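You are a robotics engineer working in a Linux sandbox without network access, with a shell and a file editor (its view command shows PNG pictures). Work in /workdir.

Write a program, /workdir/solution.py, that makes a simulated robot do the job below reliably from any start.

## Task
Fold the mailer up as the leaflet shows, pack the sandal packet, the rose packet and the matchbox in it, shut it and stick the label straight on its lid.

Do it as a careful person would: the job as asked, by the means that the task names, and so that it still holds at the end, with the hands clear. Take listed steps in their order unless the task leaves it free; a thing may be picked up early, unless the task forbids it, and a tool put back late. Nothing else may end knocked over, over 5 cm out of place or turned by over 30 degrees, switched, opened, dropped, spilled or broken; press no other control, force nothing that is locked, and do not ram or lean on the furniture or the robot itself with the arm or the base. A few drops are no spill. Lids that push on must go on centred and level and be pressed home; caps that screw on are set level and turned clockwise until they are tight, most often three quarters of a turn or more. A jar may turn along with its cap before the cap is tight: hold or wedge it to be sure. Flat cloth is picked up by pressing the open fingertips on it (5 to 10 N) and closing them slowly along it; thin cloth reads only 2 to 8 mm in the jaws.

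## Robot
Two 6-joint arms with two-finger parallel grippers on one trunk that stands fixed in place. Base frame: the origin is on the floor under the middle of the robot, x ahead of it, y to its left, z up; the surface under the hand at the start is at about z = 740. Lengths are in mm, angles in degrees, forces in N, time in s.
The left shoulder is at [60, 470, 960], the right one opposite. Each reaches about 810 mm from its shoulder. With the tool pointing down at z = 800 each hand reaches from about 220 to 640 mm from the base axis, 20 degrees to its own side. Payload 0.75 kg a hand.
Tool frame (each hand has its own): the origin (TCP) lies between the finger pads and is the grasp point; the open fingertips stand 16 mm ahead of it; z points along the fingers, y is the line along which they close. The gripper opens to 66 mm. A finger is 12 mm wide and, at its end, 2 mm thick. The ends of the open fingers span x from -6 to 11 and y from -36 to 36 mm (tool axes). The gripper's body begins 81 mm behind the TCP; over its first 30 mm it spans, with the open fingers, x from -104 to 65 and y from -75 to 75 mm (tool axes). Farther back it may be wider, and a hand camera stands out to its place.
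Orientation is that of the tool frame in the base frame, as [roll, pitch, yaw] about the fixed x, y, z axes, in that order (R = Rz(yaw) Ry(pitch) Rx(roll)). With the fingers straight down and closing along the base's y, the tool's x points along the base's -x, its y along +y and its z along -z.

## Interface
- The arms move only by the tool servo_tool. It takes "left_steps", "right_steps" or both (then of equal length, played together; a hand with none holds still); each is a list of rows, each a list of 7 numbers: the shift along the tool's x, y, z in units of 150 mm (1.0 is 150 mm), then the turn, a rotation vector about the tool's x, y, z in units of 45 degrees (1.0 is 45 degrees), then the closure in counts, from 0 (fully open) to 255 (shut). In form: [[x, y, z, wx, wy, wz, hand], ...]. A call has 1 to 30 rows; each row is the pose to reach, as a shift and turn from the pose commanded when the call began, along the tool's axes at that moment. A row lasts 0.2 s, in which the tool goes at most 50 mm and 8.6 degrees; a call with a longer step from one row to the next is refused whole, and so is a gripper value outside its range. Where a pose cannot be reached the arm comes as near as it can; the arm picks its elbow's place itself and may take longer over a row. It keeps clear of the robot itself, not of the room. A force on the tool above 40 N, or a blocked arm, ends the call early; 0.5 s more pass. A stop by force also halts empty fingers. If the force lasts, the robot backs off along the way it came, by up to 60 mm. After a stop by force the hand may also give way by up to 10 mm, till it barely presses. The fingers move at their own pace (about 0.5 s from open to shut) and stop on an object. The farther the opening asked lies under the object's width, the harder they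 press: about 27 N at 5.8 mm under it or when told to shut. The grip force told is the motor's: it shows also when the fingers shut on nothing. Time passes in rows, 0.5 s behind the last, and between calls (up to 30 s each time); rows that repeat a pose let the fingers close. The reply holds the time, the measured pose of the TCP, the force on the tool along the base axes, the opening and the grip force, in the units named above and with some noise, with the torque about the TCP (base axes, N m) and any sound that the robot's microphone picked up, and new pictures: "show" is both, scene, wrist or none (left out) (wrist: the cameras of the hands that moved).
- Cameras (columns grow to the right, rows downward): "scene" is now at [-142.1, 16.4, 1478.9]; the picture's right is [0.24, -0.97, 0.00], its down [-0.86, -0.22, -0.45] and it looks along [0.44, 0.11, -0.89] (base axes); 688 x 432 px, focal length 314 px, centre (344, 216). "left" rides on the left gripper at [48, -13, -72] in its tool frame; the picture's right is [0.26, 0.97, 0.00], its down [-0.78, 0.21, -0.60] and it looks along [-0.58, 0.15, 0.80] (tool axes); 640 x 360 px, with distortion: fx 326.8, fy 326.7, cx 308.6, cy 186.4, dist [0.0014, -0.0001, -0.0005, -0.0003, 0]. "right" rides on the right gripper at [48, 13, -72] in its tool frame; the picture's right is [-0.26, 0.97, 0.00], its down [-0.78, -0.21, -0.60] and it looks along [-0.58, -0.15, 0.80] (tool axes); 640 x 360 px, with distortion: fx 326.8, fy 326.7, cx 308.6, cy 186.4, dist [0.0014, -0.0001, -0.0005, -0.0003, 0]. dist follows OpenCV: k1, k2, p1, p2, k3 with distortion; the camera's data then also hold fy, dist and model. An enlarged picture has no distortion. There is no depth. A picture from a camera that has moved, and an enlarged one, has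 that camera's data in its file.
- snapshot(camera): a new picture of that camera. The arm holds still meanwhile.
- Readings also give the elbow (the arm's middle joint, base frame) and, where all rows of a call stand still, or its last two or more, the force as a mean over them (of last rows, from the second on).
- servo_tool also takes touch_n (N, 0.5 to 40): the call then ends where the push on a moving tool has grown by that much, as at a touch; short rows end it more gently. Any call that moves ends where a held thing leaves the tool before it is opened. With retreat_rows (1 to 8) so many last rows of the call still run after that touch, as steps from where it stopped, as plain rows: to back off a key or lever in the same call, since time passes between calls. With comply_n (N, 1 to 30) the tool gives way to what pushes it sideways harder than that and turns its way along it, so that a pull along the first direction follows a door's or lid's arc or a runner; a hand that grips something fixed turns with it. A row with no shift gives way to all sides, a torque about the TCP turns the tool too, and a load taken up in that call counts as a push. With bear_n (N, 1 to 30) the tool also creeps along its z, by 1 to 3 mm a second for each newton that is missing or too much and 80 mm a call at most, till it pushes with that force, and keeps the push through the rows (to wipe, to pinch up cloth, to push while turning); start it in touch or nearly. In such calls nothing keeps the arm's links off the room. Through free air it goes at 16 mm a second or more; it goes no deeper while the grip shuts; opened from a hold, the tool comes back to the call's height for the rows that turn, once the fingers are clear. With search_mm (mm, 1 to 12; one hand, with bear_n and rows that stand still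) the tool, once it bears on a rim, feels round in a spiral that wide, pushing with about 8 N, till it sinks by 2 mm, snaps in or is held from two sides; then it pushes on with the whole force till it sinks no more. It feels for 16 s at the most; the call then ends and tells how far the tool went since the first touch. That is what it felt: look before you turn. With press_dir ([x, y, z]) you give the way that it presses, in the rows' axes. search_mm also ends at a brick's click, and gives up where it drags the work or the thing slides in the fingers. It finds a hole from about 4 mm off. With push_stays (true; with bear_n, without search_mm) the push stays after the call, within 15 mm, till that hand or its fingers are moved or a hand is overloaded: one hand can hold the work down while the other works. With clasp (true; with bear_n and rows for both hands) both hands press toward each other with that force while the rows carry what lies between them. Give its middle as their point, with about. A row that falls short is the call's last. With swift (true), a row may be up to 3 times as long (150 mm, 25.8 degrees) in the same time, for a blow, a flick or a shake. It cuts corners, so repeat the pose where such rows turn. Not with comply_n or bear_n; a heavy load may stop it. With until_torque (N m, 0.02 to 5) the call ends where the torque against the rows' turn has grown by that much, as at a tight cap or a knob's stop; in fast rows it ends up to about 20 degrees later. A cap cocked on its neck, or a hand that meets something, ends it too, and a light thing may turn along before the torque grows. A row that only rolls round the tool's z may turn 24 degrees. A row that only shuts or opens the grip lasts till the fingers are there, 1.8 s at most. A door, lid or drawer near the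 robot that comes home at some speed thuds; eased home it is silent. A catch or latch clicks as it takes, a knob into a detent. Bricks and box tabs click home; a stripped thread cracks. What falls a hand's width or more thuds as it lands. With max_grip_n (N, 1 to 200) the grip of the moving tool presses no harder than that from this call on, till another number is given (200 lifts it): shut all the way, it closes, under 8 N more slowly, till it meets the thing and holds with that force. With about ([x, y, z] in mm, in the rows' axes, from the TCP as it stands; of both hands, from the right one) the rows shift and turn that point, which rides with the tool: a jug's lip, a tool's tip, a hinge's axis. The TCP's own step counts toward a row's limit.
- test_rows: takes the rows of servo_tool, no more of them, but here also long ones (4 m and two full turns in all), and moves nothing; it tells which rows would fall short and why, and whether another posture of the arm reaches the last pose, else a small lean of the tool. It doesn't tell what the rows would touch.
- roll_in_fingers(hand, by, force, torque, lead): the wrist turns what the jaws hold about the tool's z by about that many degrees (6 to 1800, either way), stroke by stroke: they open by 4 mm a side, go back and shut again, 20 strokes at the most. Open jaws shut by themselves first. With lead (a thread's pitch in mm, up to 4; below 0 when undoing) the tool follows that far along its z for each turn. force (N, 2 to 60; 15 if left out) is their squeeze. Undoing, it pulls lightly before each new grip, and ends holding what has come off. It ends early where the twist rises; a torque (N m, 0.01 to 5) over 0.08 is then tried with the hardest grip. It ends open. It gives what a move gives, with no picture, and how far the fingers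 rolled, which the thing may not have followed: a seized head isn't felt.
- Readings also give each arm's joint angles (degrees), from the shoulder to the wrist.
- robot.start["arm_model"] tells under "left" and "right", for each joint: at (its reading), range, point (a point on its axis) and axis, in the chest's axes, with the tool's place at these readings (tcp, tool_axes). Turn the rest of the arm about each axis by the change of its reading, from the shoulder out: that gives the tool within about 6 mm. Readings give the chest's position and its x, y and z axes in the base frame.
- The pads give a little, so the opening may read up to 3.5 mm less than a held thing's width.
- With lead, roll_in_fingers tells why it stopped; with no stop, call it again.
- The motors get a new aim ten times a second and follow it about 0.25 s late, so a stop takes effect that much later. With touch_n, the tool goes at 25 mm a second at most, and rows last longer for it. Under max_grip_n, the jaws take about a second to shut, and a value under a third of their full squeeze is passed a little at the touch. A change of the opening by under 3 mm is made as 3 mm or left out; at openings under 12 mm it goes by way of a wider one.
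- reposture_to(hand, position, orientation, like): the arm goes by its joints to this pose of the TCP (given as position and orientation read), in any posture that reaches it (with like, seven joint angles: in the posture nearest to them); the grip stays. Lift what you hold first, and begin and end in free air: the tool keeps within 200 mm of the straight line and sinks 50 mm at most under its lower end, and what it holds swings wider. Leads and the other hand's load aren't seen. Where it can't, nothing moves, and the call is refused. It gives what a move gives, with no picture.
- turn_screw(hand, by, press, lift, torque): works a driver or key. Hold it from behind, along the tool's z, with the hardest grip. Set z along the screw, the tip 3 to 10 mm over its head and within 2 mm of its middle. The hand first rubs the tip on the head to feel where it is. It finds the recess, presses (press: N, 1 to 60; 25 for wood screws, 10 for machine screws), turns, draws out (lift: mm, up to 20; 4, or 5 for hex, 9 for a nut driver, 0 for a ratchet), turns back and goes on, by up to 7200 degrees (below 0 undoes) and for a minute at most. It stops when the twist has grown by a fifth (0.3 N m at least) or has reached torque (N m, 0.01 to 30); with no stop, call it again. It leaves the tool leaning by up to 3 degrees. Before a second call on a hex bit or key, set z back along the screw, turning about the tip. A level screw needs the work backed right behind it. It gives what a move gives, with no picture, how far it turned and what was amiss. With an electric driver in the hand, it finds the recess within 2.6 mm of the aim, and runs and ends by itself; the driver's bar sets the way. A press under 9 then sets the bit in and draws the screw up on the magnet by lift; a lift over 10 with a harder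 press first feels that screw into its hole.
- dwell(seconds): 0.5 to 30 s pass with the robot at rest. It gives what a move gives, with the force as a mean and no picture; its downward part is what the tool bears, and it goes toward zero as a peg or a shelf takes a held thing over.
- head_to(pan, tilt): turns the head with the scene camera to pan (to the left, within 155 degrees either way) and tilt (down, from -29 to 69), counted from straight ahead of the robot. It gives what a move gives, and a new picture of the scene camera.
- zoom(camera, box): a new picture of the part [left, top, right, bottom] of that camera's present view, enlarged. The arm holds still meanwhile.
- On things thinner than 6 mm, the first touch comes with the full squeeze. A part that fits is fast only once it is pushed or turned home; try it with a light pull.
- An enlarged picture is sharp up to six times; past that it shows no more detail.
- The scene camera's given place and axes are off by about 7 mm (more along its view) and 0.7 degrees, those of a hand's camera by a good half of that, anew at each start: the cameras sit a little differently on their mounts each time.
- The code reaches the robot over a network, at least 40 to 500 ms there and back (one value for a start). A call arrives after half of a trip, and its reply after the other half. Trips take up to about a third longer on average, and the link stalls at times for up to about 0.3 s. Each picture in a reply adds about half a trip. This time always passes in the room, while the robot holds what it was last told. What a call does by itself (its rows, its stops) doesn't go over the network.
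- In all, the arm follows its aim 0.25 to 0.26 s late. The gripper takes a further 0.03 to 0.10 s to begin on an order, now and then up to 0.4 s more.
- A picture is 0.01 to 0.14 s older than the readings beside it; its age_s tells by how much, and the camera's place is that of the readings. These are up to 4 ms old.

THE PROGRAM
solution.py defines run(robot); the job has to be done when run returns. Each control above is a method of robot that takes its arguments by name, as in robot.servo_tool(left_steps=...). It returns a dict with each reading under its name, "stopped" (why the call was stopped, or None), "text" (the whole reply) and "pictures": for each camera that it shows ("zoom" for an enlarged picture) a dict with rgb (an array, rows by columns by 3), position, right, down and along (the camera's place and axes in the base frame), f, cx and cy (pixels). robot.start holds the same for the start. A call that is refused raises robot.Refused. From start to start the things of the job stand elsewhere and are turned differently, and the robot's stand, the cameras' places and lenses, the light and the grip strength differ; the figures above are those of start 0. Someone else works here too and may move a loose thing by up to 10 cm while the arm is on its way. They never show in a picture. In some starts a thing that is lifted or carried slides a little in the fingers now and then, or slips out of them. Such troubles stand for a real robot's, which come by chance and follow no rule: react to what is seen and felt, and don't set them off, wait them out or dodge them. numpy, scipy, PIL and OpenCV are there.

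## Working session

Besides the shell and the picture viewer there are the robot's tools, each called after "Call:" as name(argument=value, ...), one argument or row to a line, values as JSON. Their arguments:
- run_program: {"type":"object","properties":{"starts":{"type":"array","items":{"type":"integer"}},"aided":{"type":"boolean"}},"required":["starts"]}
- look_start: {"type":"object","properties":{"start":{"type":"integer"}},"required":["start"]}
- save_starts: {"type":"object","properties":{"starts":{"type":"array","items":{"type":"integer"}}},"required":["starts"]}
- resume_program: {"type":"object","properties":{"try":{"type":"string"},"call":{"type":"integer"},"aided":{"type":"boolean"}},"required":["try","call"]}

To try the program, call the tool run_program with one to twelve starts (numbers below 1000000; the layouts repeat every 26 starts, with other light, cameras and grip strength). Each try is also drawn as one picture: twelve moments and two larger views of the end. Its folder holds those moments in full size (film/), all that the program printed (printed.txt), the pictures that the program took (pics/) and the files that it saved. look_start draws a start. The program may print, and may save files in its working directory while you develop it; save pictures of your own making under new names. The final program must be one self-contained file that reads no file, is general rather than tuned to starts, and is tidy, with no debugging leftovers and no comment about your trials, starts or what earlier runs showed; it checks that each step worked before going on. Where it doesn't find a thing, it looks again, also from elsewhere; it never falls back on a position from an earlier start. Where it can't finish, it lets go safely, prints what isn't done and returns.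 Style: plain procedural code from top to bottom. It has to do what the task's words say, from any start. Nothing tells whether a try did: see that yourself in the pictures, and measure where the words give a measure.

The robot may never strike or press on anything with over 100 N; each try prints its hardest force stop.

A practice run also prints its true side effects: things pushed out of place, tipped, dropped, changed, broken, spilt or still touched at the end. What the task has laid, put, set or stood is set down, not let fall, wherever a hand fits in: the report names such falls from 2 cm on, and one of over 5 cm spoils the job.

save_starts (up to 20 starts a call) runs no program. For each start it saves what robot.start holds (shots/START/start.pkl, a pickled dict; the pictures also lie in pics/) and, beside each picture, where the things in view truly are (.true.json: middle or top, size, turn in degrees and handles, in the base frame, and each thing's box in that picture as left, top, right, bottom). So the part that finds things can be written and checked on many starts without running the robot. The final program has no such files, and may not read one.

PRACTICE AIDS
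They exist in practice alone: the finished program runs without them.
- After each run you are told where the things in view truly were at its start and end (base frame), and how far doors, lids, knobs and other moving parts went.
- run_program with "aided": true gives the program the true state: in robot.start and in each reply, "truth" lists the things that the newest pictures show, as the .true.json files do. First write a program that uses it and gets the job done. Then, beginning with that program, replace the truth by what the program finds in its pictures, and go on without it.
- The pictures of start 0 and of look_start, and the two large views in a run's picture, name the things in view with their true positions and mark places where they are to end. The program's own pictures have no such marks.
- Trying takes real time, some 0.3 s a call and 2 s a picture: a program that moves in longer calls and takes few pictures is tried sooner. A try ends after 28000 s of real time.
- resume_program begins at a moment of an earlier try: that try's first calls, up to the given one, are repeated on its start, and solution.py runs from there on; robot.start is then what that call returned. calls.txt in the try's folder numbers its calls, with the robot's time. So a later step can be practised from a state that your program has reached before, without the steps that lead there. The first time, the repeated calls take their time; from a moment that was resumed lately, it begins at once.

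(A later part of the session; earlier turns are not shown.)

```bash
cd /workdir && cat src/10_base.py src/15_box.py
```

```text
import itertools
import re

import cv2
import numpy as np
from scipy.ndimage import map_coordinates
from scipy.optimize import least_squares
from scipy.spatial import cKDTree
from scipy.spatial.transform import Rotation

HANDS = ("left", "right")
SIDE = {"left": 1, "right": -1}
TABLE = 740.0
CARD = 1.5
UP = np.array([0.0, 0.0, 1.0])
OPEN, SHUT = 0, 255
TIP = np.array([2.5, 0.0, 16.0])
UPPER_ARM, UPPER_ARM_LEAN, FOREARM, HAND = 305.9, 11.31, 300.0, 199.7
JOINT_LOW = np.array([-172, -100, 6, -170, -100, -171])
JOINT_HIGH = np.array([172, 68, 174, 170, 122, 171])
TOOL_IN_ARM = np.array([[0.0, 0, 1], [0, 1, 0], [-1, 0, 0]])

STIFFNESS = np.array([1.2, 4.6, 4.0, 1.2, 2.0, 0.15])
LAG_MIDDLE = np.array([0.0, -0.45, 0.25, 0.0, -0.3, 0.0])
LAG_SWING = np.array([0.17, 0.68, 0.45, 0.25, 0.25, 0.3])

S = {}


class Failed(Exception):
    """A step of the job could not be done."""


# ---------------------------------------------------------------- geometry

def vec(*a):
    return np.array(a, float)


def unit(v):
    return np.asarray(v, float) / np.linalg.norm(v)


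def sin(a):
    return np.sin(np.radians(a))


def cos(a):
    return np.cos(np.radians(a))


def tan(a):
    return np.tan(np.radians(a))


def atan2(y, x):
    return np.degrees(np.arctan2(y, x))


def wrap(a, period=360):
    return (a + period / 2) % period - period / 2


def rx(a):
    return np.array([[1, 0, 0], [0, cos(a), -sin(a)], [0, sin(a), cos(a)]])


def ry(a):
    return np.array([[cos(a), 0, sin(a)], [0, 1, 0], [-sin(a), 0, cos(a)]])


def rz(a):
    return np.array([[cos(a), -sin(a), 0], [sin(a), cos(a), 0], [0, 0, 1]])


def turn(w):
    return cv2.Rodrigues(np.radians(np.asarray(w, float)))[0]


def turn_of(R):
    return Rotation.from_matrix(R).as_rotvec(degrees=True)


def tool_axes(along, closing):
    """Tool orientation with the fingers along one direction, closing as near as can be along another."""
    z = unit(along)
    y = unit(closing - z * np.dot(closing, z))
    return np.column_stack([np.cross(y, z), y, z])


# ---------------------------------------------------------------- arm kinematics

def shoulder(hand):
    return vec(60, 470 * SIDE[hand], 960)


def forward(hand, q):
    """TCP pose for the joints: waist, shoulder, elbow, forearm roll, wrist pitch, wrist roll."""
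    waist = rz(q[0])
    fore = waist @ ry(q[1] + q[2] - 90)
    R = fore @ rx(q[3]) @ ry(q[4]) @ rx(q[5]) @ TOOL_IN_ARM
    elbow = shoulder(hand) + waist @ ry(q[1] + UPPER_ARM_LEAN) @ UP * UPPER_ARM
    return elbow + fore[:, 0] * FOREARM + R[:, 2] * HAND, R


def inverse(hand, p, R):
    """Joints for a TCP pose, with the elbow up and the wrist bent down."""
    w = p - R[:, 2] * HAND - shoulder(hand)
    d = np.linalg.norm(w)
    at_shoulder = np.degrees(np.arccos(np.clip((UPPER_ARM**2 + d * d - FOREARM**2) / (2 * UPPER_ARM * d), -1, 1)))
    at_elbow = np.degrees(np.arccos(np.clip((UPPER_ARM**2 + FOREARM**2 - d * d) / (2 * UPPER_ARM * FOREARM), -1, 1)))
    q0 = atan2(w[1], w[0])
    q1 = atan2(np.hypot(w[0], w[1]), w[2]) - at_shoulder - UPPER_ARM_LEAN
    q2 = 180 - at_elbow + UPPER_ARM_LEAN
    M = (rz(q0) @ ry(q1 + q2 - 90)).T @ R @ TOOL_IN_ARM.T
    return vec(q0, q1, q2, atan2(M[1, 0], -M[2, 0]), atan2(np.hypot(M[1, 0], M[2, 0]), M[0, 0]), atan2(M[0, 1], M[0, 2]))


def read_pose(reply, hand):
    angles = reply[hand + "_orientation"]
    return vec(*reply[hand + "_position"]), Rotation.from_euler("xyz", angles, degrees=True).as_matrix()


def read_joints(reply, hand):
    return inverse(hand, *read_pose(reply, hand))


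def pose_of(hand):
    """Where the TCP truly is."""
    return forward(hand, read_joints(S["reply"], hand) + S["offset"][hand])


def aim_of(hand):
    """Where the TCP is truly told to be."""
    return forward(hand, S["aim"][hand] + S["offset"][hand])


def joints_for(hand, p, R):
    return inverse(hand, p, R) - S["offset"][hand]


def reachable(hand, p, R):
    q = joints_for(hand, p, R)
    bulk = p + np.array([(-82, 0, -100), (0, 55, -95), (0, -55, -95), (50, 0, -78)]) @ R.T
    off_plate = np.hypot(np.maximum(bulk[:, 0] - 190, 0), np.maximum(bulk[:, 2] - 830, 0)).min() > 36
    return bool(np.all(q > JOINT_LOW + 3) and np.all(q < JOINT_HIGH - 3) and q[2] > 22 and q[4] > 8 and off_plate)


# ---------------------------------------------------------------- moving

def begin(robot):
    S.update(robot=robot, reply=robot.start, offset={h: np.zeros(6) for h in HANDS}, grip={h: OPEN for h in HANDS},
             command={}, aim={}, push={}, heading={}, mount={}, box=vec(360, 0, -90), angles=dict.fromkeys(PANELS, 0.0),
             goods={}, clutter=np.zeros((0, 3)), carrying=None, clicks=0, locked=[], packed=[], stuck=None)
    for hand in HANDS:
        take_reading_as_aim(hand)


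def take_reading_as_aim(hand):
    S["command"][hand] = S["aim"][hand] = read_joints(S["reply"], hand)
    S["push"][hand], S["heading"][hand] = np.zeros(3), np.zeros(6)


def wind_up(hand, q, push):
    """How far the soft joints must be told past their place for the fingertips to push with that force."""
    if not push.any():
        return np.zeros(6)
    tips = [p + R @ TIP for p, R in (forward(hand, q + d) for d in np.vstack([np.zeros(6), np.eye(6) * 0.01]))]
    return (np.array(tips[1:]) - tips[0]) @ push / (1000 * np.radians(0.01)) / STIFFNESS


def led(hand, path):
    """Commands for rows: each joint is told ahead of its aim by what load, friction and weight hold it back."""
    before, heading, out = S["aim"][hand] + wind_up(hand, S["aim"][hand], S["push"][hand]), S["heading"][hand], []
    for q, grip, push in path:
        loaded = q + wind_up(hand, q, push)
        heading = np.clip(heading + (loaded - before) / 0.12, -1, 1)
        out.append(dict(command=loaded + LAG_MIDDLE + LAG_SWING * heading, grip=grip, aim=q, push=push, heading=heading))
        before = loaded
    return out


def paced(rows):
    """The hands' rows at equal length, with rows put in wherever a step is longer than the robot takes."""
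    out, before = {hand: [] for hand in rows}, {hand: S["command"][hand] for hand in rows}
    for k in range(max(len(path) for path in rows.values())):
        now = {hand: path[min(k, len(path) - 1)] for hand, path in rows.items()}
        ends = [(forward(hand, before[hand]), forward(hand, now[hand]["command"])) for hand in rows]
        parts = 1 + int(max(max(np.linalg.norm(b[0] - a[0]) / 46, np.linalg.norm(turn_of(a[1].T @ b[1])) / 8) for a, b in ends))
        for hand, row in now.items():
            out[hand] += [dict(row, command=q) for q in np.linspace(before[hand], row["command"], parts + 1)[1:]]
            before[hand] = row["command"]
    return out


def play(rows, show="none", **options):
    """Run rows of (joint aims, closure, push) for one hand or both. Returns why the robot stopped, or None.
    Card that leaves the fingers is no reason to stop."""
    rows = paced({hand: led(hand, path) for hand, path in rows.items()})
    while any(rows.values()):
        steps, count = {}, min(30, *map(len, rows.values()))
        for hand, path in rows.items():
            p0, R0 = forward(hand, S["command"][hand])
            steps[hand + "_steps"] = []
            for row in path[:count]:
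                p, R = forward(hand, row["command"])
                steps[hand + "_steps"].append([float(x) for x in (*(R0.T @ (p - p0) / 150), *(turn_of(R0.T @ R) / 45), row["grip"])])
        reply = S["reply"] = S["robot"].servo_tool(show=show if count == len(path) else "none", **steps, **options)
        S["clicks"] += "click" in reply.get("heard", "")
        why = reply["stopped"] or next((v for k, v in reply.items() if "out of reach" in k), None)
        in_row = re.search(r"in row (\d+)", reply["stopped"] or "")
        count = min(count, int(in_row[1])) if in_row else count
        for hand, path in rows.items():
            for name, value in path[count - 1].items():
                S[name][hand] = value
        rows = {hand: path[count:] for hand, path in rows.items()}
        if why:
            for hand in HANDS if reply["stopped"] else rows:
                S["command"][hand] = read_joints(reply, hand)
            for hand in set(HANDS) - set(rows):
                if reply["stopped"] and S["push"][hand].any():
                    play({hand: [(S["aim"][hand], S["grip"][hand], S["push"][hand] * share) for share in (0.5, 1, 1)]})
            if S["carrying"] or "left the tool" not in why:
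                for hand in rows:
                    take_reading_as_aim(hand)
                return why
            rows = paced(rows)
    return None


def rows_through(hand, poses, step=20.0, grip=None, rest=0):
    """Rows that take the TCP along straight lines through true poses: (position, axes) or (position, axes, push)."""
    grip = S["grip"][hand] if grip is None else grip
    (p0, R0), f0 = aim_of(hand), S["push"][hand]
    rows = []
    for p, R, *push in poses:
        w, f = turn_of(R0.T @ R), push[0] if push else np.zeros(3)
        n = int(max(np.linalg.norm(p - p0) / step, np.linalg.norm(w) / min(5.5, step * 0.7),
                    np.linalg.norm(f - f0) / 4, 0.5) + 0.999)
        for t in np.arange(1, n + 1) / n:
            rows.append((joints_for(hand, p0 + (p - p0) * t, R0 @ turn(w * t)), grip, f0 + (f - f0) * t))
        p0, R0, f0 = p, R, f
    return rows + rows[-1:] * rest


def rows_along(hand, path, grip=None, rest=0):
    """Rows that take the arm along a closely sampled path of joints, easing in and out."""
    grip = S["grip"][hand] if grip is None else grip
    poses = [forward(hand, q) for q in path]
    cost = np.cumsum([0] + [max(np.linalg.norm(b[0] - a[0]) / 42, np.linalg.norm(turn_of(a[1].T @ b[1])) / 7.2, 1e-6)
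                            for a, b in zip(poses, poses[1:])])
    speeds = np.r_[0.5, np.ones(int(cost[-1])), 0.5, 0.2]
    rows = [(vec(*[np.interp(t, cost, joint) for joint in path.T]), grip, np.zeros(3))
            for t in np.cumsum(speeds) / speeds.sum() * cost[-1]]
    return rows + rows[-1:] * rest


def rows_swing(hand, p, R, grip=None, rest=0):
    """Rows that take the arm to a true pose straight by its joints."""
    return rows_along(hand, np.linspace(S["aim"][hand], joints_for(hand, p, R), 20), grip, rest)


def parked(hand):
    return vec(290, 410 * SIDE[hand], 1040), tool_axes(-UP, vec(0, 1, 0))


# ---------------------------------------------------------------- cameras

def camera_of(picture):
    axes = np.column_stack([picture["right"], picture["down"], picture["along"]])
    return dict(picture, p=vec(*picture["position"]), R=Rotation.from_matrix(axes).as_matrix())


def project(cam, points):
    d = (points - cam["p"]) @ cam["R"]
    x, y = d[..., 0] / d[..., 2], d[..., 1] / d[..., 2]
    if cam.get("dist") is not None:
        k, r = cam["dist"], x * x + y * y
        s = 1 + k[0] * r + k[1] * r * r
        x, y = (x * s + 2 * k[2] * x * y + k[3] * (r + 2 * x * x), y * s + k[2] * (r + 2 * y * y) + 2 * k[3] * x * y)
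    return np.stack([cam["cx"] - 0.5 + cam["f"] * x, cam["cy"] - 0.5 + cam.get("fy", cam["f"]) * y], -1)


def nudged(cam, x):
    return dict(cam, p=cam["p"] + x[:3], R=turn(x[3:]) @ cam["R"])


# ---------------------------------------------------------------- the mailer's shape
# Its own axes: x to its right, y from the front wall towards the lid, z up; the origin is its floor's middle.
# Each panel has a parent, a point on its crease, the way it sticks out from there, and its outline, all in the flat blank.

def mirrored(half):
    return half + [(-x, y) for x, y in half[::-1]]


def list_panels():
    notch = [(-9, -92), (-4, -88.5), (4, -88.5), (9, -92)]
    panels = {
        "floor": (None, (0, 0), (0, 1), mirrored([(85.7, -51), (85.7, 51)])),
        "front": ("floor", (0, -51), (0, -1), mirrored([(11.2, -99), (83.3, -99), (83.3, -51)]) + notch),
        "back": ("floor", (0, 51), (0, 1), mirrored([(83.3, 51), (83.3, 99)])),
        "lid": ("back", (0, 99), (0, 1), mirrored([(78, 99), (78, 198)])),
        "tuck": ("lid", (0, 198), (0, 1), mirrored([(73, 198), (73, 223), (71.6, 232.4), (65.3, 239.3), (55, 241.3)]))}
    ear = [(83.3, 52.5), (127, 53.3), (130.3, 57), (130.3, 82), (105.5, 96), (83.3, 97.5)]
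    inner = [(138.7, -49.4), (184.9, -46.3), (184.9, -9.5), (187.8, -9), (187.8, 9), (184.9, 9.5), (184.9, 46.3), (138.7, 49.4)]
    wing = [(78, 99), (80.3, 98.9), (90.7, 102.9), (100.8, 112.3), (109.5, 125.6), (117.5, 143), (117.5, 180.5), (78, 194)]
    for hand, s in SIDE.items():
        for name, parent, crease, outline in (
                ("front ear", "front", 83.3, [(x, -y) for x, y in ear[::-1]]), ("back ear", "back", 83.3, ear),
                ("outer", "floor", 85.7, [(85.7, -52), (133.8, -52), (133.8, 52), (85.7, 52)]),
                ("top", hand + " outer", 133.8, [(133.8, -49.4), (138.7, -49.4), (138.7, 49.4), (133.8, 49.4)]),
                ("inner", hand + " top", 138.7, inner), ("wing", "lid", 78, wing)):
            panels[hand + " " + name] = (parent, (-s * crease, 0), (-s, 0), [(-s * x, y) for x, y in outline[::-s]])
    return panels


PANELS = list_panels()


def folded(name, angles, points):
    """Where points of a panel, given in the flat blank, lie in the mailer's axes with the creases at these angles."""
    points = np.asarray(points, float)
    while name != "floor":
        parent, crease, out, _ = PANELS[name]
        pivot = vec(*crease, CARD / 2)
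        points = (points - pivot) @ turn(np.cross(vec(*out, 0), UP) * angles.get(name, 0.0)).T + pivot
        name = parent
    return points


def place(pose, points):
    """Points in the axes of a thing at pose (x, y, yaw), in the base frame; z counts from the table."""
    return np.asarray(points, float) @ rz(pose[2]).T + vec(pose[0], pose[1], TABLE)


def at(*point):
    """A point in the mailer's axes, in the base frame."""
    return place(S["box"], point)


def way(*direction):
    """A direction in the mailer's axes, in the base frame."""
    return rz(S["box"][2]) @ vec(*direction)
```

```bash
cd /workdir && cat src/25_hand.py src/26_room.py src/30_fold.py
```

```text
# ---------------------------------------------------------------- hand poses

def counts(opening):
    return int(round(np.clip(255 * (1 - opening / 66), 0, 255)))


def opening_of(hand):
    return S["reply"][hand + "_opening"]


def leaning(towards, closing, mount):
    """Tool axes from directions in the mailer's axes: where the wrist lies from the fingertips, the line along
    which the fingers close, and the side on which the bulky camera mount is to stand."""
    R = tool_axes(-way(*towards), way(*closing))
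    return R if R[:, 0] @ way(*mount) < 0 else R @ rz(180)


def tip_at(point, R, side=0, opening=0.0):
    """TCP pose that puts a fingertip (that on the side of a direction, or the middle of both) at a point."""
    finger = np.sign(R[:, 1] @ side) if np.ndim(side) else 0
    return point - R @ (TIP + vec(0, finger * opening / 2, 0)), R


def tip_of(hand, side=0):
    p, R = pose_of(hand)
    return p - tip_at(np.zeros(3), R, side, opening_of(hand))[0]


def corner_drop(R):
    """How far a fingertip's lower corner lies under the middle of its end."""
    return 5 * abs(R[2, 0])


def move(hand, poses, step=20.0, opening=None, rest=0, **options):
    grip = None if opening is None else counts(opening)
    return play({hand: rows_through(hand, poses, step, grip, rest)}, **options)


def shifted(pose, by):
    return pose[0] + by, pose[1]


def wait(seconds):
    S["reply"] = S["robot"].dwell(seconds=seconds)


# ---------------------------------------------------------------- keeping clear of things

def arm_balls(hand, q, opening):
    """Balls that together hold a hand and its forearm: their centres and radii. q are the true joints."""
    p, R = forward(hand, q)
    balls = [(-82, 0, -100, 28), (50, -13 * SIDE[hand], -78, 14)] + [(0, 0, z, 33) for z in (-130, -165, -200)]
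    for s in (1, -1):
        balls += [(2 - 3 * t, s * (opening / 2 + 2 + 12 * t), 16 - 70 * t, 4 + 16 * t) for t in (0.05, 0.2, 0.4, 0.65, 1)]
        balls += [(0, s * y, z, 22) for y in (20, 55) for z in (-88, -110)]
    if hand == "right" and S["carrying"] in GOODS:
        balls += [(x, 0, 12, 24) for x in (-20, 20)]
    if hand == "left" and S["carrying"] == "label":
        balls += [(x, 0, z, 18) for x in (-20, 20) for z in (35, 75)]
    balls, fore = np.array(balls), (rz(q[0]) @ ry(q[1] + q[2] - 90))[:, 0]
    forearm = p - R[:, 2] * HAND - np.outer(np.arange(35, FOREARM, 35), fore)
    return np.vstack([p + balls[:, :3] @ R.T, forearm]), np.r_[balls[:, 3], np.full(len(forearm), 34)]


def balls_now(hand):
    return arm_balls(hand, S["aim"][hand] + S["offset"][hand], 66 * (1 - S["grip"][hand] / 255))


def block_points(pose, size, shift=(0, 0, 0)):
    """Points all through a block that stands on the table."""
    axes = [np.linspace(-a / 2, a / 2, int(a / 9) + 2) for a in size]
    return place(pose, np.stack(np.meshgrid(*axes), -1).reshape(-1, 3) + (0, 0, size[2] / 2) + shift)


def mailer_points():
    return carried(panel_frames(S["box"], S["angles"]), FLAT_PANEL, FLAT)


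def obstacles(without=None, mailer=True):
    goods = [block_points(pose, GOODS[name]) for name, pose in S["goods"].items() if name not in (without, S["carrying"])]
    return cKDTree(np.vstack([S["clutter"], *goods] + [mailer_points()] * mailer))


def room_for(hand, q, opening, things):
    """How far the hand, at these joints, keeps from the things, the robot's plate and the other arm."""
    centres, radii = arm_balls(hand, q + S["offset"][hand], opening)
    others, other_radii = balls_now(other(hand))
    plate = np.hypot(np.maximum(centres[:, 0] - 190, 0), np.maximum(centres[:, 2] - 830, 0))
    arm = (np.linalg.norm(centres[:, None] - others, axis=2) - other_radii).min(1)
    return (np.min([things.query(centres, distance_upper_bound=80)[0], plate, arm, centres[:, 2] - TABLE + 8], 0) - radii).min()


def plan_swing(hand, goal, opening):
    """A path of the joints to a goal, bowed upward, inward or aside as little as it takes to keep clear."""
    start, things, t = S["aim"][hand], obstacles(), np.linspace(0, 1, 41)[:, None]
    ends = [(forward(hand, q)[0], room_for(hand, q, opening, things)) for q in (start, goal)]
    bows = [vec(aside * SIDE[hand], -up - inward / 2, inward, 0, up / 2, 0)
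            for up in (0, 5, 10, 17, 26, 36) for inward in (0, 14, 30) for aside in (0, 8, 18, 32)]
    best = (-np.inf, None)
    for bow in sorted(bows, key=np.linalg.norm):
        path = start + (goal - start) * t * t * (3 - 2 * t) + np.sin(np.pi * t) * bow
        path = np.clip(path, np.minimum(JOINT_LOW + 3, np.minimum(start, goal)), np.maximum(JOINT_HIGH - 3, np.maximum(start, goal)))
        spare = np.inf
        for q in path[1:-1]:
            p = forward(hand, q)[0]
            wanted = min(22, *[room - 3 + 0.2 * np.linalg.norm(p - end) for end, room in ends])
            spare = min(spare, room_for(hand, q, opening, things) - wanted)
            if spare <= best[0]:
                break
        if spare > best[0]:
            best = (spare, path)
        if spare >= 0:
            break
    if best[0] < 0: note("  tight swing", hand, best[0], [e[1] for e in ends])
    return best[1]


def swing(hand, pose, opening=None, rest=0, **options):
    """Take the hand through the air to a pose."""
    now = 66 * (1 - S["grip"][hand] / 255)
    path = plan_swing(hand, joints_for(hand, *pose), now if opening is None else max(now, opening))
    return play({hand: rows_along(hand, path, None if opening is None else counts(opening), rest)}, **options)


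def park(*hands):
    for hand in sorted(hands, key=lambda hand: -aim_of(hand)[0][2]):
        if np.linalg.norm(aim_of(hand)[0] - parked(hand)[0]) > 20:
            swing(hand, parked(hand))


def other(hand):
    return HANDS[hand == "left"]


# ---------------------------------------------------------------- looking

def scene_view(points, margin=12):
    return dict(zoom_on(points, margin), arms=[balls_now(hand) for hand in HANDS])


def whole_table():
    return scene_view([(x, y, TABLE) for x in (220, 700) for y in (-360, 400)], 0)


def hand_view(hand):
    """The newest picture of a hand's camera, with the camera's true pose."""
    p, R = pose_of(hand)
    centres, radii = arm_balls(hand, read_joints(S["reply"], hand) + S["offset"][hand], opening_of(hand))
    fingers, mount = (centres - p) @ R[:, 2] > -40, S["mount"][hand]
    return dict(S["reply"]["pictures"][hand], p=p + R @ mount["p"], R=R @ mount["R"], arms=[(centres[fingers], radii[fingers])])


def look(doubts=None):
    """With the hands out of the way, find the mailer again, and the angles of those creases that are in doubt.
    doubts gives each one's likely angle and by how much that may be off."""
    park(*HANDS)
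    doubts = {**{name: (S["angles"][name], 1.5) for name in ("front", "back", "lid")}, **(doubts or {})}
    before, spreads = S["box"], {name: spread for name, (_, spread) in doubts.items()}
    guesses = [{**S["angles"], **{name: angle for name, (angle, _) in doubts.items()}}, S["angles"]]
    for attempt in range(3):
        if attempt:
            S["angles"] = guesses[attempt - 1]
            S["box"] = search_mailer(whole_table())[0]
        S["angles"] = guesses[0]
        cam, fits = scene_view(mailer_points(), 18), []
        for angles in guesses:
            fits.append(fit_mailer(cam, S["box"], angles, spreads))
            if fits[-1][2] > 0.85:
                break
        pose, angles, share = max(fits, key=lambda fit: fit[2])
        if share > 0.55:
            S["box"], S["angles"] = vec(*pose[:2], wrap(pose[2] + 90) - 90), angles
            note("look", [round(float(f[2]), 2) for f in fits], seen_against_truth(spreads))
            return
        note("  lost %.2f" % share, pose, angles_now())
        S["box"] = before
    raise Failed("the mailer was lost from sight")


def find_on_table(name, near=None):
    """Measure a good or the label in a close view; look for it all over the table if it is not near that pose."""
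    base = FEEDER_TOP if name == "label" else CARD / 2
    sides = [(130, 450), (-60, 300)] if name == "label" else [(-400, 40), (-140, 300), (-540, -160)]
    for side in [None] + sides + sides[:1]:
        if side:
            near = find_thing(scene_view([(x, y, TABLE + base) for x in (260, 700) for y in side], 0), name, base, least=0.45)
        if near is not None:
            pose = find_thing(scene_view(block_corners(near, SIZES[name], base)), name, base, near, 0.6)
            note(name, S["share"], thing_against_truth(name, pose))
            if pose is not None:
                return vec(*pose[:2], wrap(pose[2] + 90, 180) - 90)
    raise Failed(f"the {name} was not found")


def find_clutter():
    """Note where the things stand that are no part of the job: whatever is not the table's colour, and the feeder."""
    cam, pitch = scene_view([(x, y, TABLE) for x in (250, 720) for y in (-500, 320)], 0), 5
    plan = from_above(cam, (250, 720), (-500, 320), pitch, TABLE)
    hue, saturation, _ = cv2.cvtColor(plan.astype(np.float32), cv2.COLOR_RGB2HSV).transpose(2, 0, 1)
    vivid = (abs(hue - 195) > 38) & (saturation > 0.33)
    v, u = np.nonzero(cv2.morphologyEx(((warmth(plan)[1] > -0.015) | vivid).astype(np.uint8), cv2.MORPH_OPEN, np.ones((3, 3))))
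    spots = np.c_[250 + u * pitch, -500 + v * pitch, u * 0 + TABLE]
    feeder = np.vstack([block_points(S["label"], (120, 118, FEEDER_TOP), (0, 42, 0)),
                        block_points(S["label"], (60, 24, 1), (0, -28, FEEDER_TOP))])
    known = np.vstack([mailer_points(), feeder] + [block_points(pose, GOODS[name]) for name, pose in S["goods"].items()])
    spots = spots[cKDTree(project(cam, known)).query(project(cam, spots))[0] > 12 * cam["f"] / 900]
    S["clutter"] = np.vstack([spots + UP * z for z in (8, 28, 46)] + [feeder])


# ---------------------------------------------------------------- folding the tray

TRAY = vec(358, -12, -90)


def press(hand, x, y, R, opening, force, height=CARD):
    """Set the fingertips on the flat card and press it to the table."""
    pose = tip_at(at(x, y, height + corner_drop(R) + abs(R[2, 1]) * (opening / 2 + 1)), R)
    swing(hand, shifted(pose, UP * 85), opening, max_grip_n=200)
    move(hand, [shifted(pose, UP * 10)], rest=2)
    move(hand, [pose, (*pose, -UP * force)], step=4, rest=1)


def press_floor(hand, x, y, towards, opening, force):
    press(hand, x, y, leaning(towards, np.cross(towards, UP), UP - vec(*towards) * (1, 1, 0)), opening, force)


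def let_go(hand):
    pose = aim_of(hand)
    move(hand, [pose, shifted(pose, UP * 8)], step=4)
    move(hand, [shifted(pose, UP * 85)])


def pry(hand, edge, out, length, mount, start, top, force):
    """Bend a flap up with one hand: one fingertip presses the card down just inside the crease, the other pinches
    the flap's edge towards it, and the hand tilts about the first."""
    out = vec(*out)
    pivot = at(*edge, CARD) - way(*out) * (length + 3.5)
    upright, axis, down = leaning(UP, out, mount), np.cross(way(*out), UP), -UP * 13
    width = length * cos(start) + 3.5

    def pose(tilt, opening, height=0.0):
        return tip_at(pivot + UP * height, turn(axis * tilt) @ upright, -way(*out), opening)

    wide = width + 5
    swing(hand, pose(0, wide, 70), wide, max_grip_n=200)
    move(hand, [pose(2, wide, 10)], rest=2)
    move(hand, [pose(2, wide), (*pose(2, wide), down)], step=4, rest=2)
    on_card = tip_of(hand, -way(*out))[2]
    move(hand, [(*pose(-1.6, wide), down), (*pose(-5, wide, wide * sin(3.4)), down)], step=3, rest=2)
    level = atan2(tip_of(hand, way(*out))[2] - on_card, wide)
    move(hand, [(*pose(level, wide), down), (*pose(level + 0.2, wide), down)], step=3, rest=1)
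    move(hand, [(*pose(level + 0.2, width), down)], opening=width - 8, rest=6, max_grip_n=force)
    pinched = opening_of(hand)
    move(hand, [(*pose(tilt, pinched), down) for tilt in np.linspace(level + 4, top, 5)], step=4)
    note("pry", level, width, pinched, opening_of(hand), S["reply"][hand + "_grasp_force"]); peek(hand)
    wait(3)
    move(hand, [pose(top, pinched, 1)], step=8, opening=pinched + 1, max_grip_n=200)
    move(hand, [pose(top, pinched + 5, 3)], opening=pinched + 5, rest=1)
    move(hand, [pose(top * 0.6, pinched + 5, 6), pose(0, pinched + 5, 16), pose(0, pinched + 5, 70)], step=12)


def pry_front_wall():
    start = max(0, S["angles"]["front"])
    pry("left", (-35, -99), (0, -1, 0), 48, (1, 0, 0), start, *((20, 7) if start < 4 else (28, 9)))
    look({"front": (start + 8, 10)})


def front_wall_grasp(floor, wall, lean=31):
    """The left hand's pose for holding the front wall, with the floor rolled up about the back crease by an angle
    and the wall pointing at another angle, counted from the lid's way upward."""
    crease = vec(-35, 51 - 102 * cos(floor), 102 * sin(floor) + CARD / 2)
    along = vec(0, cos(wall), sin(wall))
    R = leaning(along - vec(tan(lean), 0, 0), (0, sin(wall), -cos(wall)), (-1, 0, 0))
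    return tip_at(at(*(crease + along * 24)), R)


def raise_front_wall():
    """With the floor held down, lift the front wall's edge on a finger pad till it stands, and take hold of it."""
    R, inward = leaning((-0.6, -0.05, 1), (0, 1, 0), (-1, 0, 0)), way(0, 1, 0)

    def pose(angle, back=0):
        return tip_at(at(-33, -51.75 - 48 * cos(angle) - back, max(48 * sin(angle) - 12, 1 + corner_drop(R))), R, -inward, 66)

    start = S["angles"]["front"]
    swing("left", shifted(pose(start, 7), UP * 70), 66, max_grip_n=200)
    move("left", [shifted(pose(start, 7), UP * 10), pose(start, 7)], step=10, rest=1)
    move("left", [pose(start)] + [(*pose(a), inward * 2.5) for a in np.linspace(start, 85, 13)], step=5, rest=1)
    peek("left")
    p, R = front_wall_grasp(0, 95)
    play({"left": [(joints_for("left", p + inward * o / 2, R), counts(o), np.zeros(3))
                   for o in (66, 60, 50, 40, 30, 20, 10, 0, 0, 0)]})
    peek("left")


def crease_back_wall():
    """With the lid held flat, roll the floor over it by the front wall, and back again."""
    def pose(floor, push):
        return (*front_wall_grasp(floor, 95 - floor / 4, 31 + floor / 14),
                way(0, cos(floor), -sin(floor)) * push + way(0, sin(floor), cos(floor)) * push * min(1, floor / 80))

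    press("right", 62, 178, leaning((0.6, -0.05, 1), (1, 0, 0), (0, 1, 0)), 0, 14)
    move("left", [pose(floor, 2) for floor in np.linspace(7, 123, 18)], step=10, rest=1)
    peek("left")
    wait(8)
    move("left", [pose(floor, 0) for floor in np.linspace(115, 72, 5)], step=10, rest=1)
    let_go("right")
    park("right")
    move("left", [pose(floor, 0) for floor in np.linspace(65, 0, 8)], step=10, rest=1)
    S["angles"].update(front=85, back=62)


def crease_front_wall():
    """With the floor held down, push the front wall well past upright with the nearer finger."""
    R, inward = leaning((-0.6, 0, 1), (0, 1, 0), (-1, 0, 0)), way(0, 1, 0)

    def pose(angle, push=0):
        return (*tip_at(at(-35, -52 - 34 * cos(angle), 34 * sin(angle)), R, -inward, 40), way(0, sin(angle), cos(angle)) * push)

    move("left", [aim_of("left")], opening=40, rest=2)
    move("left", [pose(a, (a - 80) / 14) for a in np.linspace(85, 130, 6)], step=6, rest=1)
    peek("left")
    wait(8)
    move("left", [pose(a) for a in np.linspace(115, 55, 4)] + [shifted(pose(55), way(-30, 0, 70))], step=10)
    S["angles"]["front"] = 76


def crease_walls():
    before, flat = dict(S["angles"]), S["angles"]["back"] < 50
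    press_floor("right", *((45, 22, (0.7, 0, 1), 36) if flat else (45, 16, (0.7, 0.03, 1), 24)), 14)
    raise_front_wall()
    if flat:
        let_go("right")
        crease_back_wall()
        press_floor("right", 45, 16, (0.7, 0.03, 1), 24, 14)
    crease_front_wall()
    let_go("right")
    park(*HANDS)
    S["angles"] = before
    look({"front": (76, 15), "back": (62, 15)})


def fold_ear(hand, wall):
    """Sweep an ear in with a fingertip, far past square, so that it springs back to about square."""
    s = -SIDE[hand]
    end, opening, lean, last = (1, 50, 0, 40) if wall == "back" else (-1, 0, 0.12, 36)
    R = leaning((0.5 * s, lean, 1), (0, 1, 0), (-s, 0, 0))

    def pose(x, y, z=17):
        return tip_at(at(s * x, end * y, z), R, way(0, end, 0), opening)

    arc = [(121, 56), (114, 41), (103, 31), (89, 28), (77, 29), (68, last - 6), (63, last)]
    swing(hand, pose(160, 78, 75), opening, max_grip_n=200)
    move(hand, [pose(146, 78, 35), pose(138, 78, 20), pose(123, 78)], step=12)
    move(hand, [pose(*p) for p in arc], step=8, rest=2)
    peek(hand)
    wait(8)
    move(hand, [pose(*p) for p in arc[-2:1:-1]] + [pose(130, 28, 30), pose(160, 28, 85)], step=12)


def open_ears(hand):
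    return [wall for wall in ("back", "front") if S["angles"][f"{hand} {wall} ear"] < 72]


def fold_ears(hand):
    s, walls = -SIDE[hand], open_ears(hand)
    press_floor(other(hand), -120 * s, -8, (-0.15 * s, -0.05, 1), 60, 12)
    for wall in walls:
        fold_ear(hand, wall)
    let_go(other(hand))
    look({**{f"{hand} {wall} ear": (86, 15) for wall in walls}, **{wall: (S["angles"][wall], 6) for wall in ("front", "back")}})


def pry_side(hand):
    s = -SIDE[hand]
    pry(hand, (185 * s, -22), (s, 0, 0), 47, (0, -1, 0), max(0, S["angles"][hand + " inner"]), 28, 8)
    look({hand + " inner": (11, 8)})


def raise_side(hand):
    """Lift the side's pried end on a finger pad and push its outer wall up against the ears."""
    s = -SIDE[hand]
    R, inward = leaning((0.45 * s, -0.2, 1), (1, 0, 0), (0, 1, 0)), way(-s, 0, 0)

    def pose(x, z):
        return tip_at(at(s * x, -24, z + corner_drop(R)), R, -inward, 66)

    press(other(hand), -28 * s, -6, leaning((-0.35 * s, -0.1, 1), (0, 1, 0), (-s, 0, 0)), 40, 14)
    swing(hand, pose(198, 70), 66, max_grip_n=200)
    move(hand, [pose(198, 10), pose(196, 1.5)], step=10, rest=1)
    path = [(186, 1), (180, 4), (172, 14), (160, 30), (145, 44), (128, 50), (108, 46), (95, 40), (84, 38)]
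    move(hand, [(*pose(x, z), inward * 1.5) for x, z in path], step=6, rest=1)
    peek(hand)
    wait(5)
    move(hand, [pose(110, 40), pose(135, 45), pose(145, 100)], step=12)
    let_go(other(hand))
    look({hand + " outer": (50, 20), hand + " top": (2, 4), hand + " inner": (12, 5), **{wall: (S["angles"][wall], 4) for wall in ("front", "back")}})


def release(hand, opening, away):
    """Ease off, open, and take the hand that way."""
    pose = aim_of(hand)
    move(hand, [pose], step=4, rest=1)
    move(hand, [pose], opening=opening, rest=2, max_grip_n=200)
    move(hand, [shifted(pose, away)], step=15)


def pinch_front_wall(hand):
    """Take the front wall by its faces and stand it up."""
    s = -SIDE[hand]
    R = leaning((0.15 * s, -cos(87), 1), (0, 1, 0), (s, 0, 0))

    def pose(angle, z=20):
        return tip_at(at(25 * s, -51 - 30 * cos(angle), z), R)

    start = S["angles"]["front"]
    swing(hand, pose(start, 95), 34, max_grip_n=200)
    move(hand, [pose(start, 60), pose(start)], step=10, rest=1)
    move(hand, [pose(88)], opening=0, rest=5, max_grip_n=15)
    move(hand, [(*pose(88), -UP * 6)], step=4, rest=1)


def stand_walls(hand):
    """With the front wall held upright, draw the back wall up by one fingertip on its ear's top edge, till the
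    other fingertip comes down on the front ear. The two then hold both walls."""
    s = -SIDE[hand]

    def contact(wall, angle):
        end, t = (1, 0.15) if wall == "back" else (-1, 0.5)
        return folded(f"{hand} {wall} ear", {**S["angles"], wall: angle}, (s * (105.5 + 24.8 * t), end * (96 - 14 * t), CARD / 2))

    a, b = contact("front", 87), contact("back", 87)
    span, middle = (b - a) * (0, 1, 1), (a[0] + b[0]) / 2
    R = leaning(np.cross((1, 0, 0), unit(span)) + (0.3 * s, 0, 0), span, (-s, 0, 0))
    opening, start = np.linalg.norm(span) - 3, S["angles"]["back"]

    def pose(back, push, lift=0.0):
        b = vec(middle, *contact("back", back)[1:])
        strut = unit(vec(middle, 51, 0) - b)
        return (*tip_at(at(*(b - span / 2)) + UP * lift, R), way(*strut) * push - way(0, 1, 0) * min(push, (back - start) / 30))

    pinch_front_wall(other(hand))
    swing(hand, shifted(pose(start, 0), way(s * 30, -15, 50)), opening, max_grip_n=200)
    move(hand, [pose(start, 0, 10)], step=10, rest=2)
    move(hand, [pose(start, 0), pose(start, 5)], step=3, rest=1)
    peek(hand)
    move(hand, [pose(b, 5) for b in np.linspace(start, 86, 9)[1:]], step=3, rest=1)
    move(hand, [(*pose(87, 0)[:2], -UP * 8)], step=3, rest=2)
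    peek(hand)
    S["angles"].update(front=87, back=87)
    release(other(hand), 24, way(0, -15, 80))


def side_grasp(hand, height):
    return tip_at(at(-SIDE[hand] * 83.3, -3, height), leaning((0, -0.22, 1), (1, 0, 0), (0, -1, 0)))


def hold_side(hand):
    """Keep the tray in place by a side that is locked."""
    swing(hand, side_grasp(hand, 85), 30, max_grip_n=200)
    move(hand, [side_grasp(hand, 60), side_grasp(hand, 20)], step=12, rest=1)
    move(hand, [side_grasp(hand, 20)], opening=0, rest=5, max_grip_n=15)
    move(hand, [(*side_grasp(hand, 20), -UP * 8)], step=4, rest=1)


def side_fold(hand):
    return S["angles"][hand + " top"] + S["angles"][hand + " inner"]


def side_is_in(hand):
    return S["angles"][hand + " outer"] > 80 and side_fold(hand) > 155


def roll_side(hand):
    """Roll the side's inner wall over the ears with one finger while the other backs the outer wall.
    Tells whether the fingers got down on both sides of the wall."""
    s = -SIDE[hand]
    R, inward = side_grasp(hand, 0)[1], way(-s, 0, 0)

    def row(outer, fold):
        creases = {hand + " outer": outer, hand + " top": fold / 2, hand + " inner": fold / 2}
        tip, under = folded(hand + " inner", creases, [(s * 174, -3, 0), (s * 174, -3, 1)])
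        opening = min(46, np.interp(fold, (110, 145), (97, 88.5)) - s * tip[0]) if fold > 85 else 46
        return joints_for(hand, *tip_at(at(*tip), R, inward, opening)), counts(opening), way(*(under - tip)) * 1.5

    fold = np.clip(side_fold(hand) + 5, 20, 80)
    start = forward(hand, row(20, fold)[0] + S["offset"][hand])
    swing(hand, shifted(start, UP * 60), 46, max_grip_n=200)
    move(hand, [start], step=12)
    play({hand: [row(o, fold) for o in np.linspace(20, 72, 12)]
          + [row(o, f) for o, f in np.linspace((74, fold + 5), (86, max(60, fold + 10)), 7)]})
    peek(hand)
    for folds in (np.arange(max(65, fold + 15), 121, 4.5), np.r_[np.linspace(124, 180, 14), 180]):
        stopped = play({hand: [row(86 + max(0, f - 120) / 15, f) for f in (*folds, folds[-1])]})
        peek(hand)
        if stopped or pose_of(hand)[0][2] > aim_of(hand)[0][2] + 10:
            return False
    return True


def seat_side(hand):
    """Pinch the side's two walls lightly and slide down them, which draws the tab into its slot."""
    move(hand, [side_grasp(hand, 16)], opening=0, rest=8, max_grip_n=3)
    move(hand, [side_grasp(hand, 7)], step=1, rest=2)
    peek(hand)


def click_side(hand):
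    """Press the side's top strip down till its tab clicks home."""
    s, clicks = -SIDE[hand], S["clicks"]
    pose = tip_at(at(s * 83.3, -3, 50), leaning((0.1 * s, -0.05, 1), (0, 1, 0), (s, 0, 0)))
    swing(hand, shifted(pose, UP * 35), 16, max_grip_n=200)
    move(hand, [shifted(pose, UP * 10)], rest=2)
    move(hand, [pose], step=4)
    for force in (8, 19):
        if S["clicks"] == clicks and tip_of(hand)[2] > TABLE + 46:
            move(hand, [(*pose, -UP * force)], step=4, rest=8)
            peek(hand)
    let_go(hand)


def lock_side(hand):
    """Close one side of the tray. Till a side is locked, the other hand must hold the front and back walls upright."""
    holder, clicks, before = other(hand), S["clicks"], dict(S["angles"])
    hold_side(holder) if S["locked"] else stand_walls(holder)
    again = side_is_in(hand)
    if again:
        swing(hand, side_grasp(hand, 85), 36, max_grip_n=200)
        rolled = not move(hand, [side_grasp(hand, 60), side_grasp(hand, 16)], step=12)
    else:
        rolled = roll_side(hand)
    if rolled:
        seat_side(hand)
    release(hand, max(22, opening_of(hand)), way(0, -10, 62))
    if rolled and S["clicks"] == clicks:
        click_side(hand)
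    release(holder, 24, way(0, -12, 65)) if S["locked"] else let_go(holder)
    shut = {"front": (88, 5), "back": (88, 5), hand + " outer": (90, 8), hand + " top": (87, 15), hand + " inner": (93, 15),
            hand + " front ear": (89, 1), hand + " back ear": (89, 1)}
    S["angles"].update({name: angle for name, (angle, _) in shut.items()})
    park(*HANDS)
    S["angles"] = before
    look({**shut, **{f"{holder} {name}": (before[f"{holder} {name}"], 4) for name in ("front ear", "back ear", "outer")}})
    if side_is_in(hand) and (S["clicks"] > clicks or again):
        S["locked"].append(hand)


def shift_tray():
    """Take the tray by its right side and draw it to where it is packed and shut."""
    start, poses = S["box"], []
    hold_side("right")
    for S["box"] in np.linspace(start, TRAY, 5):
        poses.append((*side_grasp("right", 20), -UP * 2))
    move("right", poses, step=8, rest=2)
    release("right", 24, way(0, -12, 65))
    look()
```

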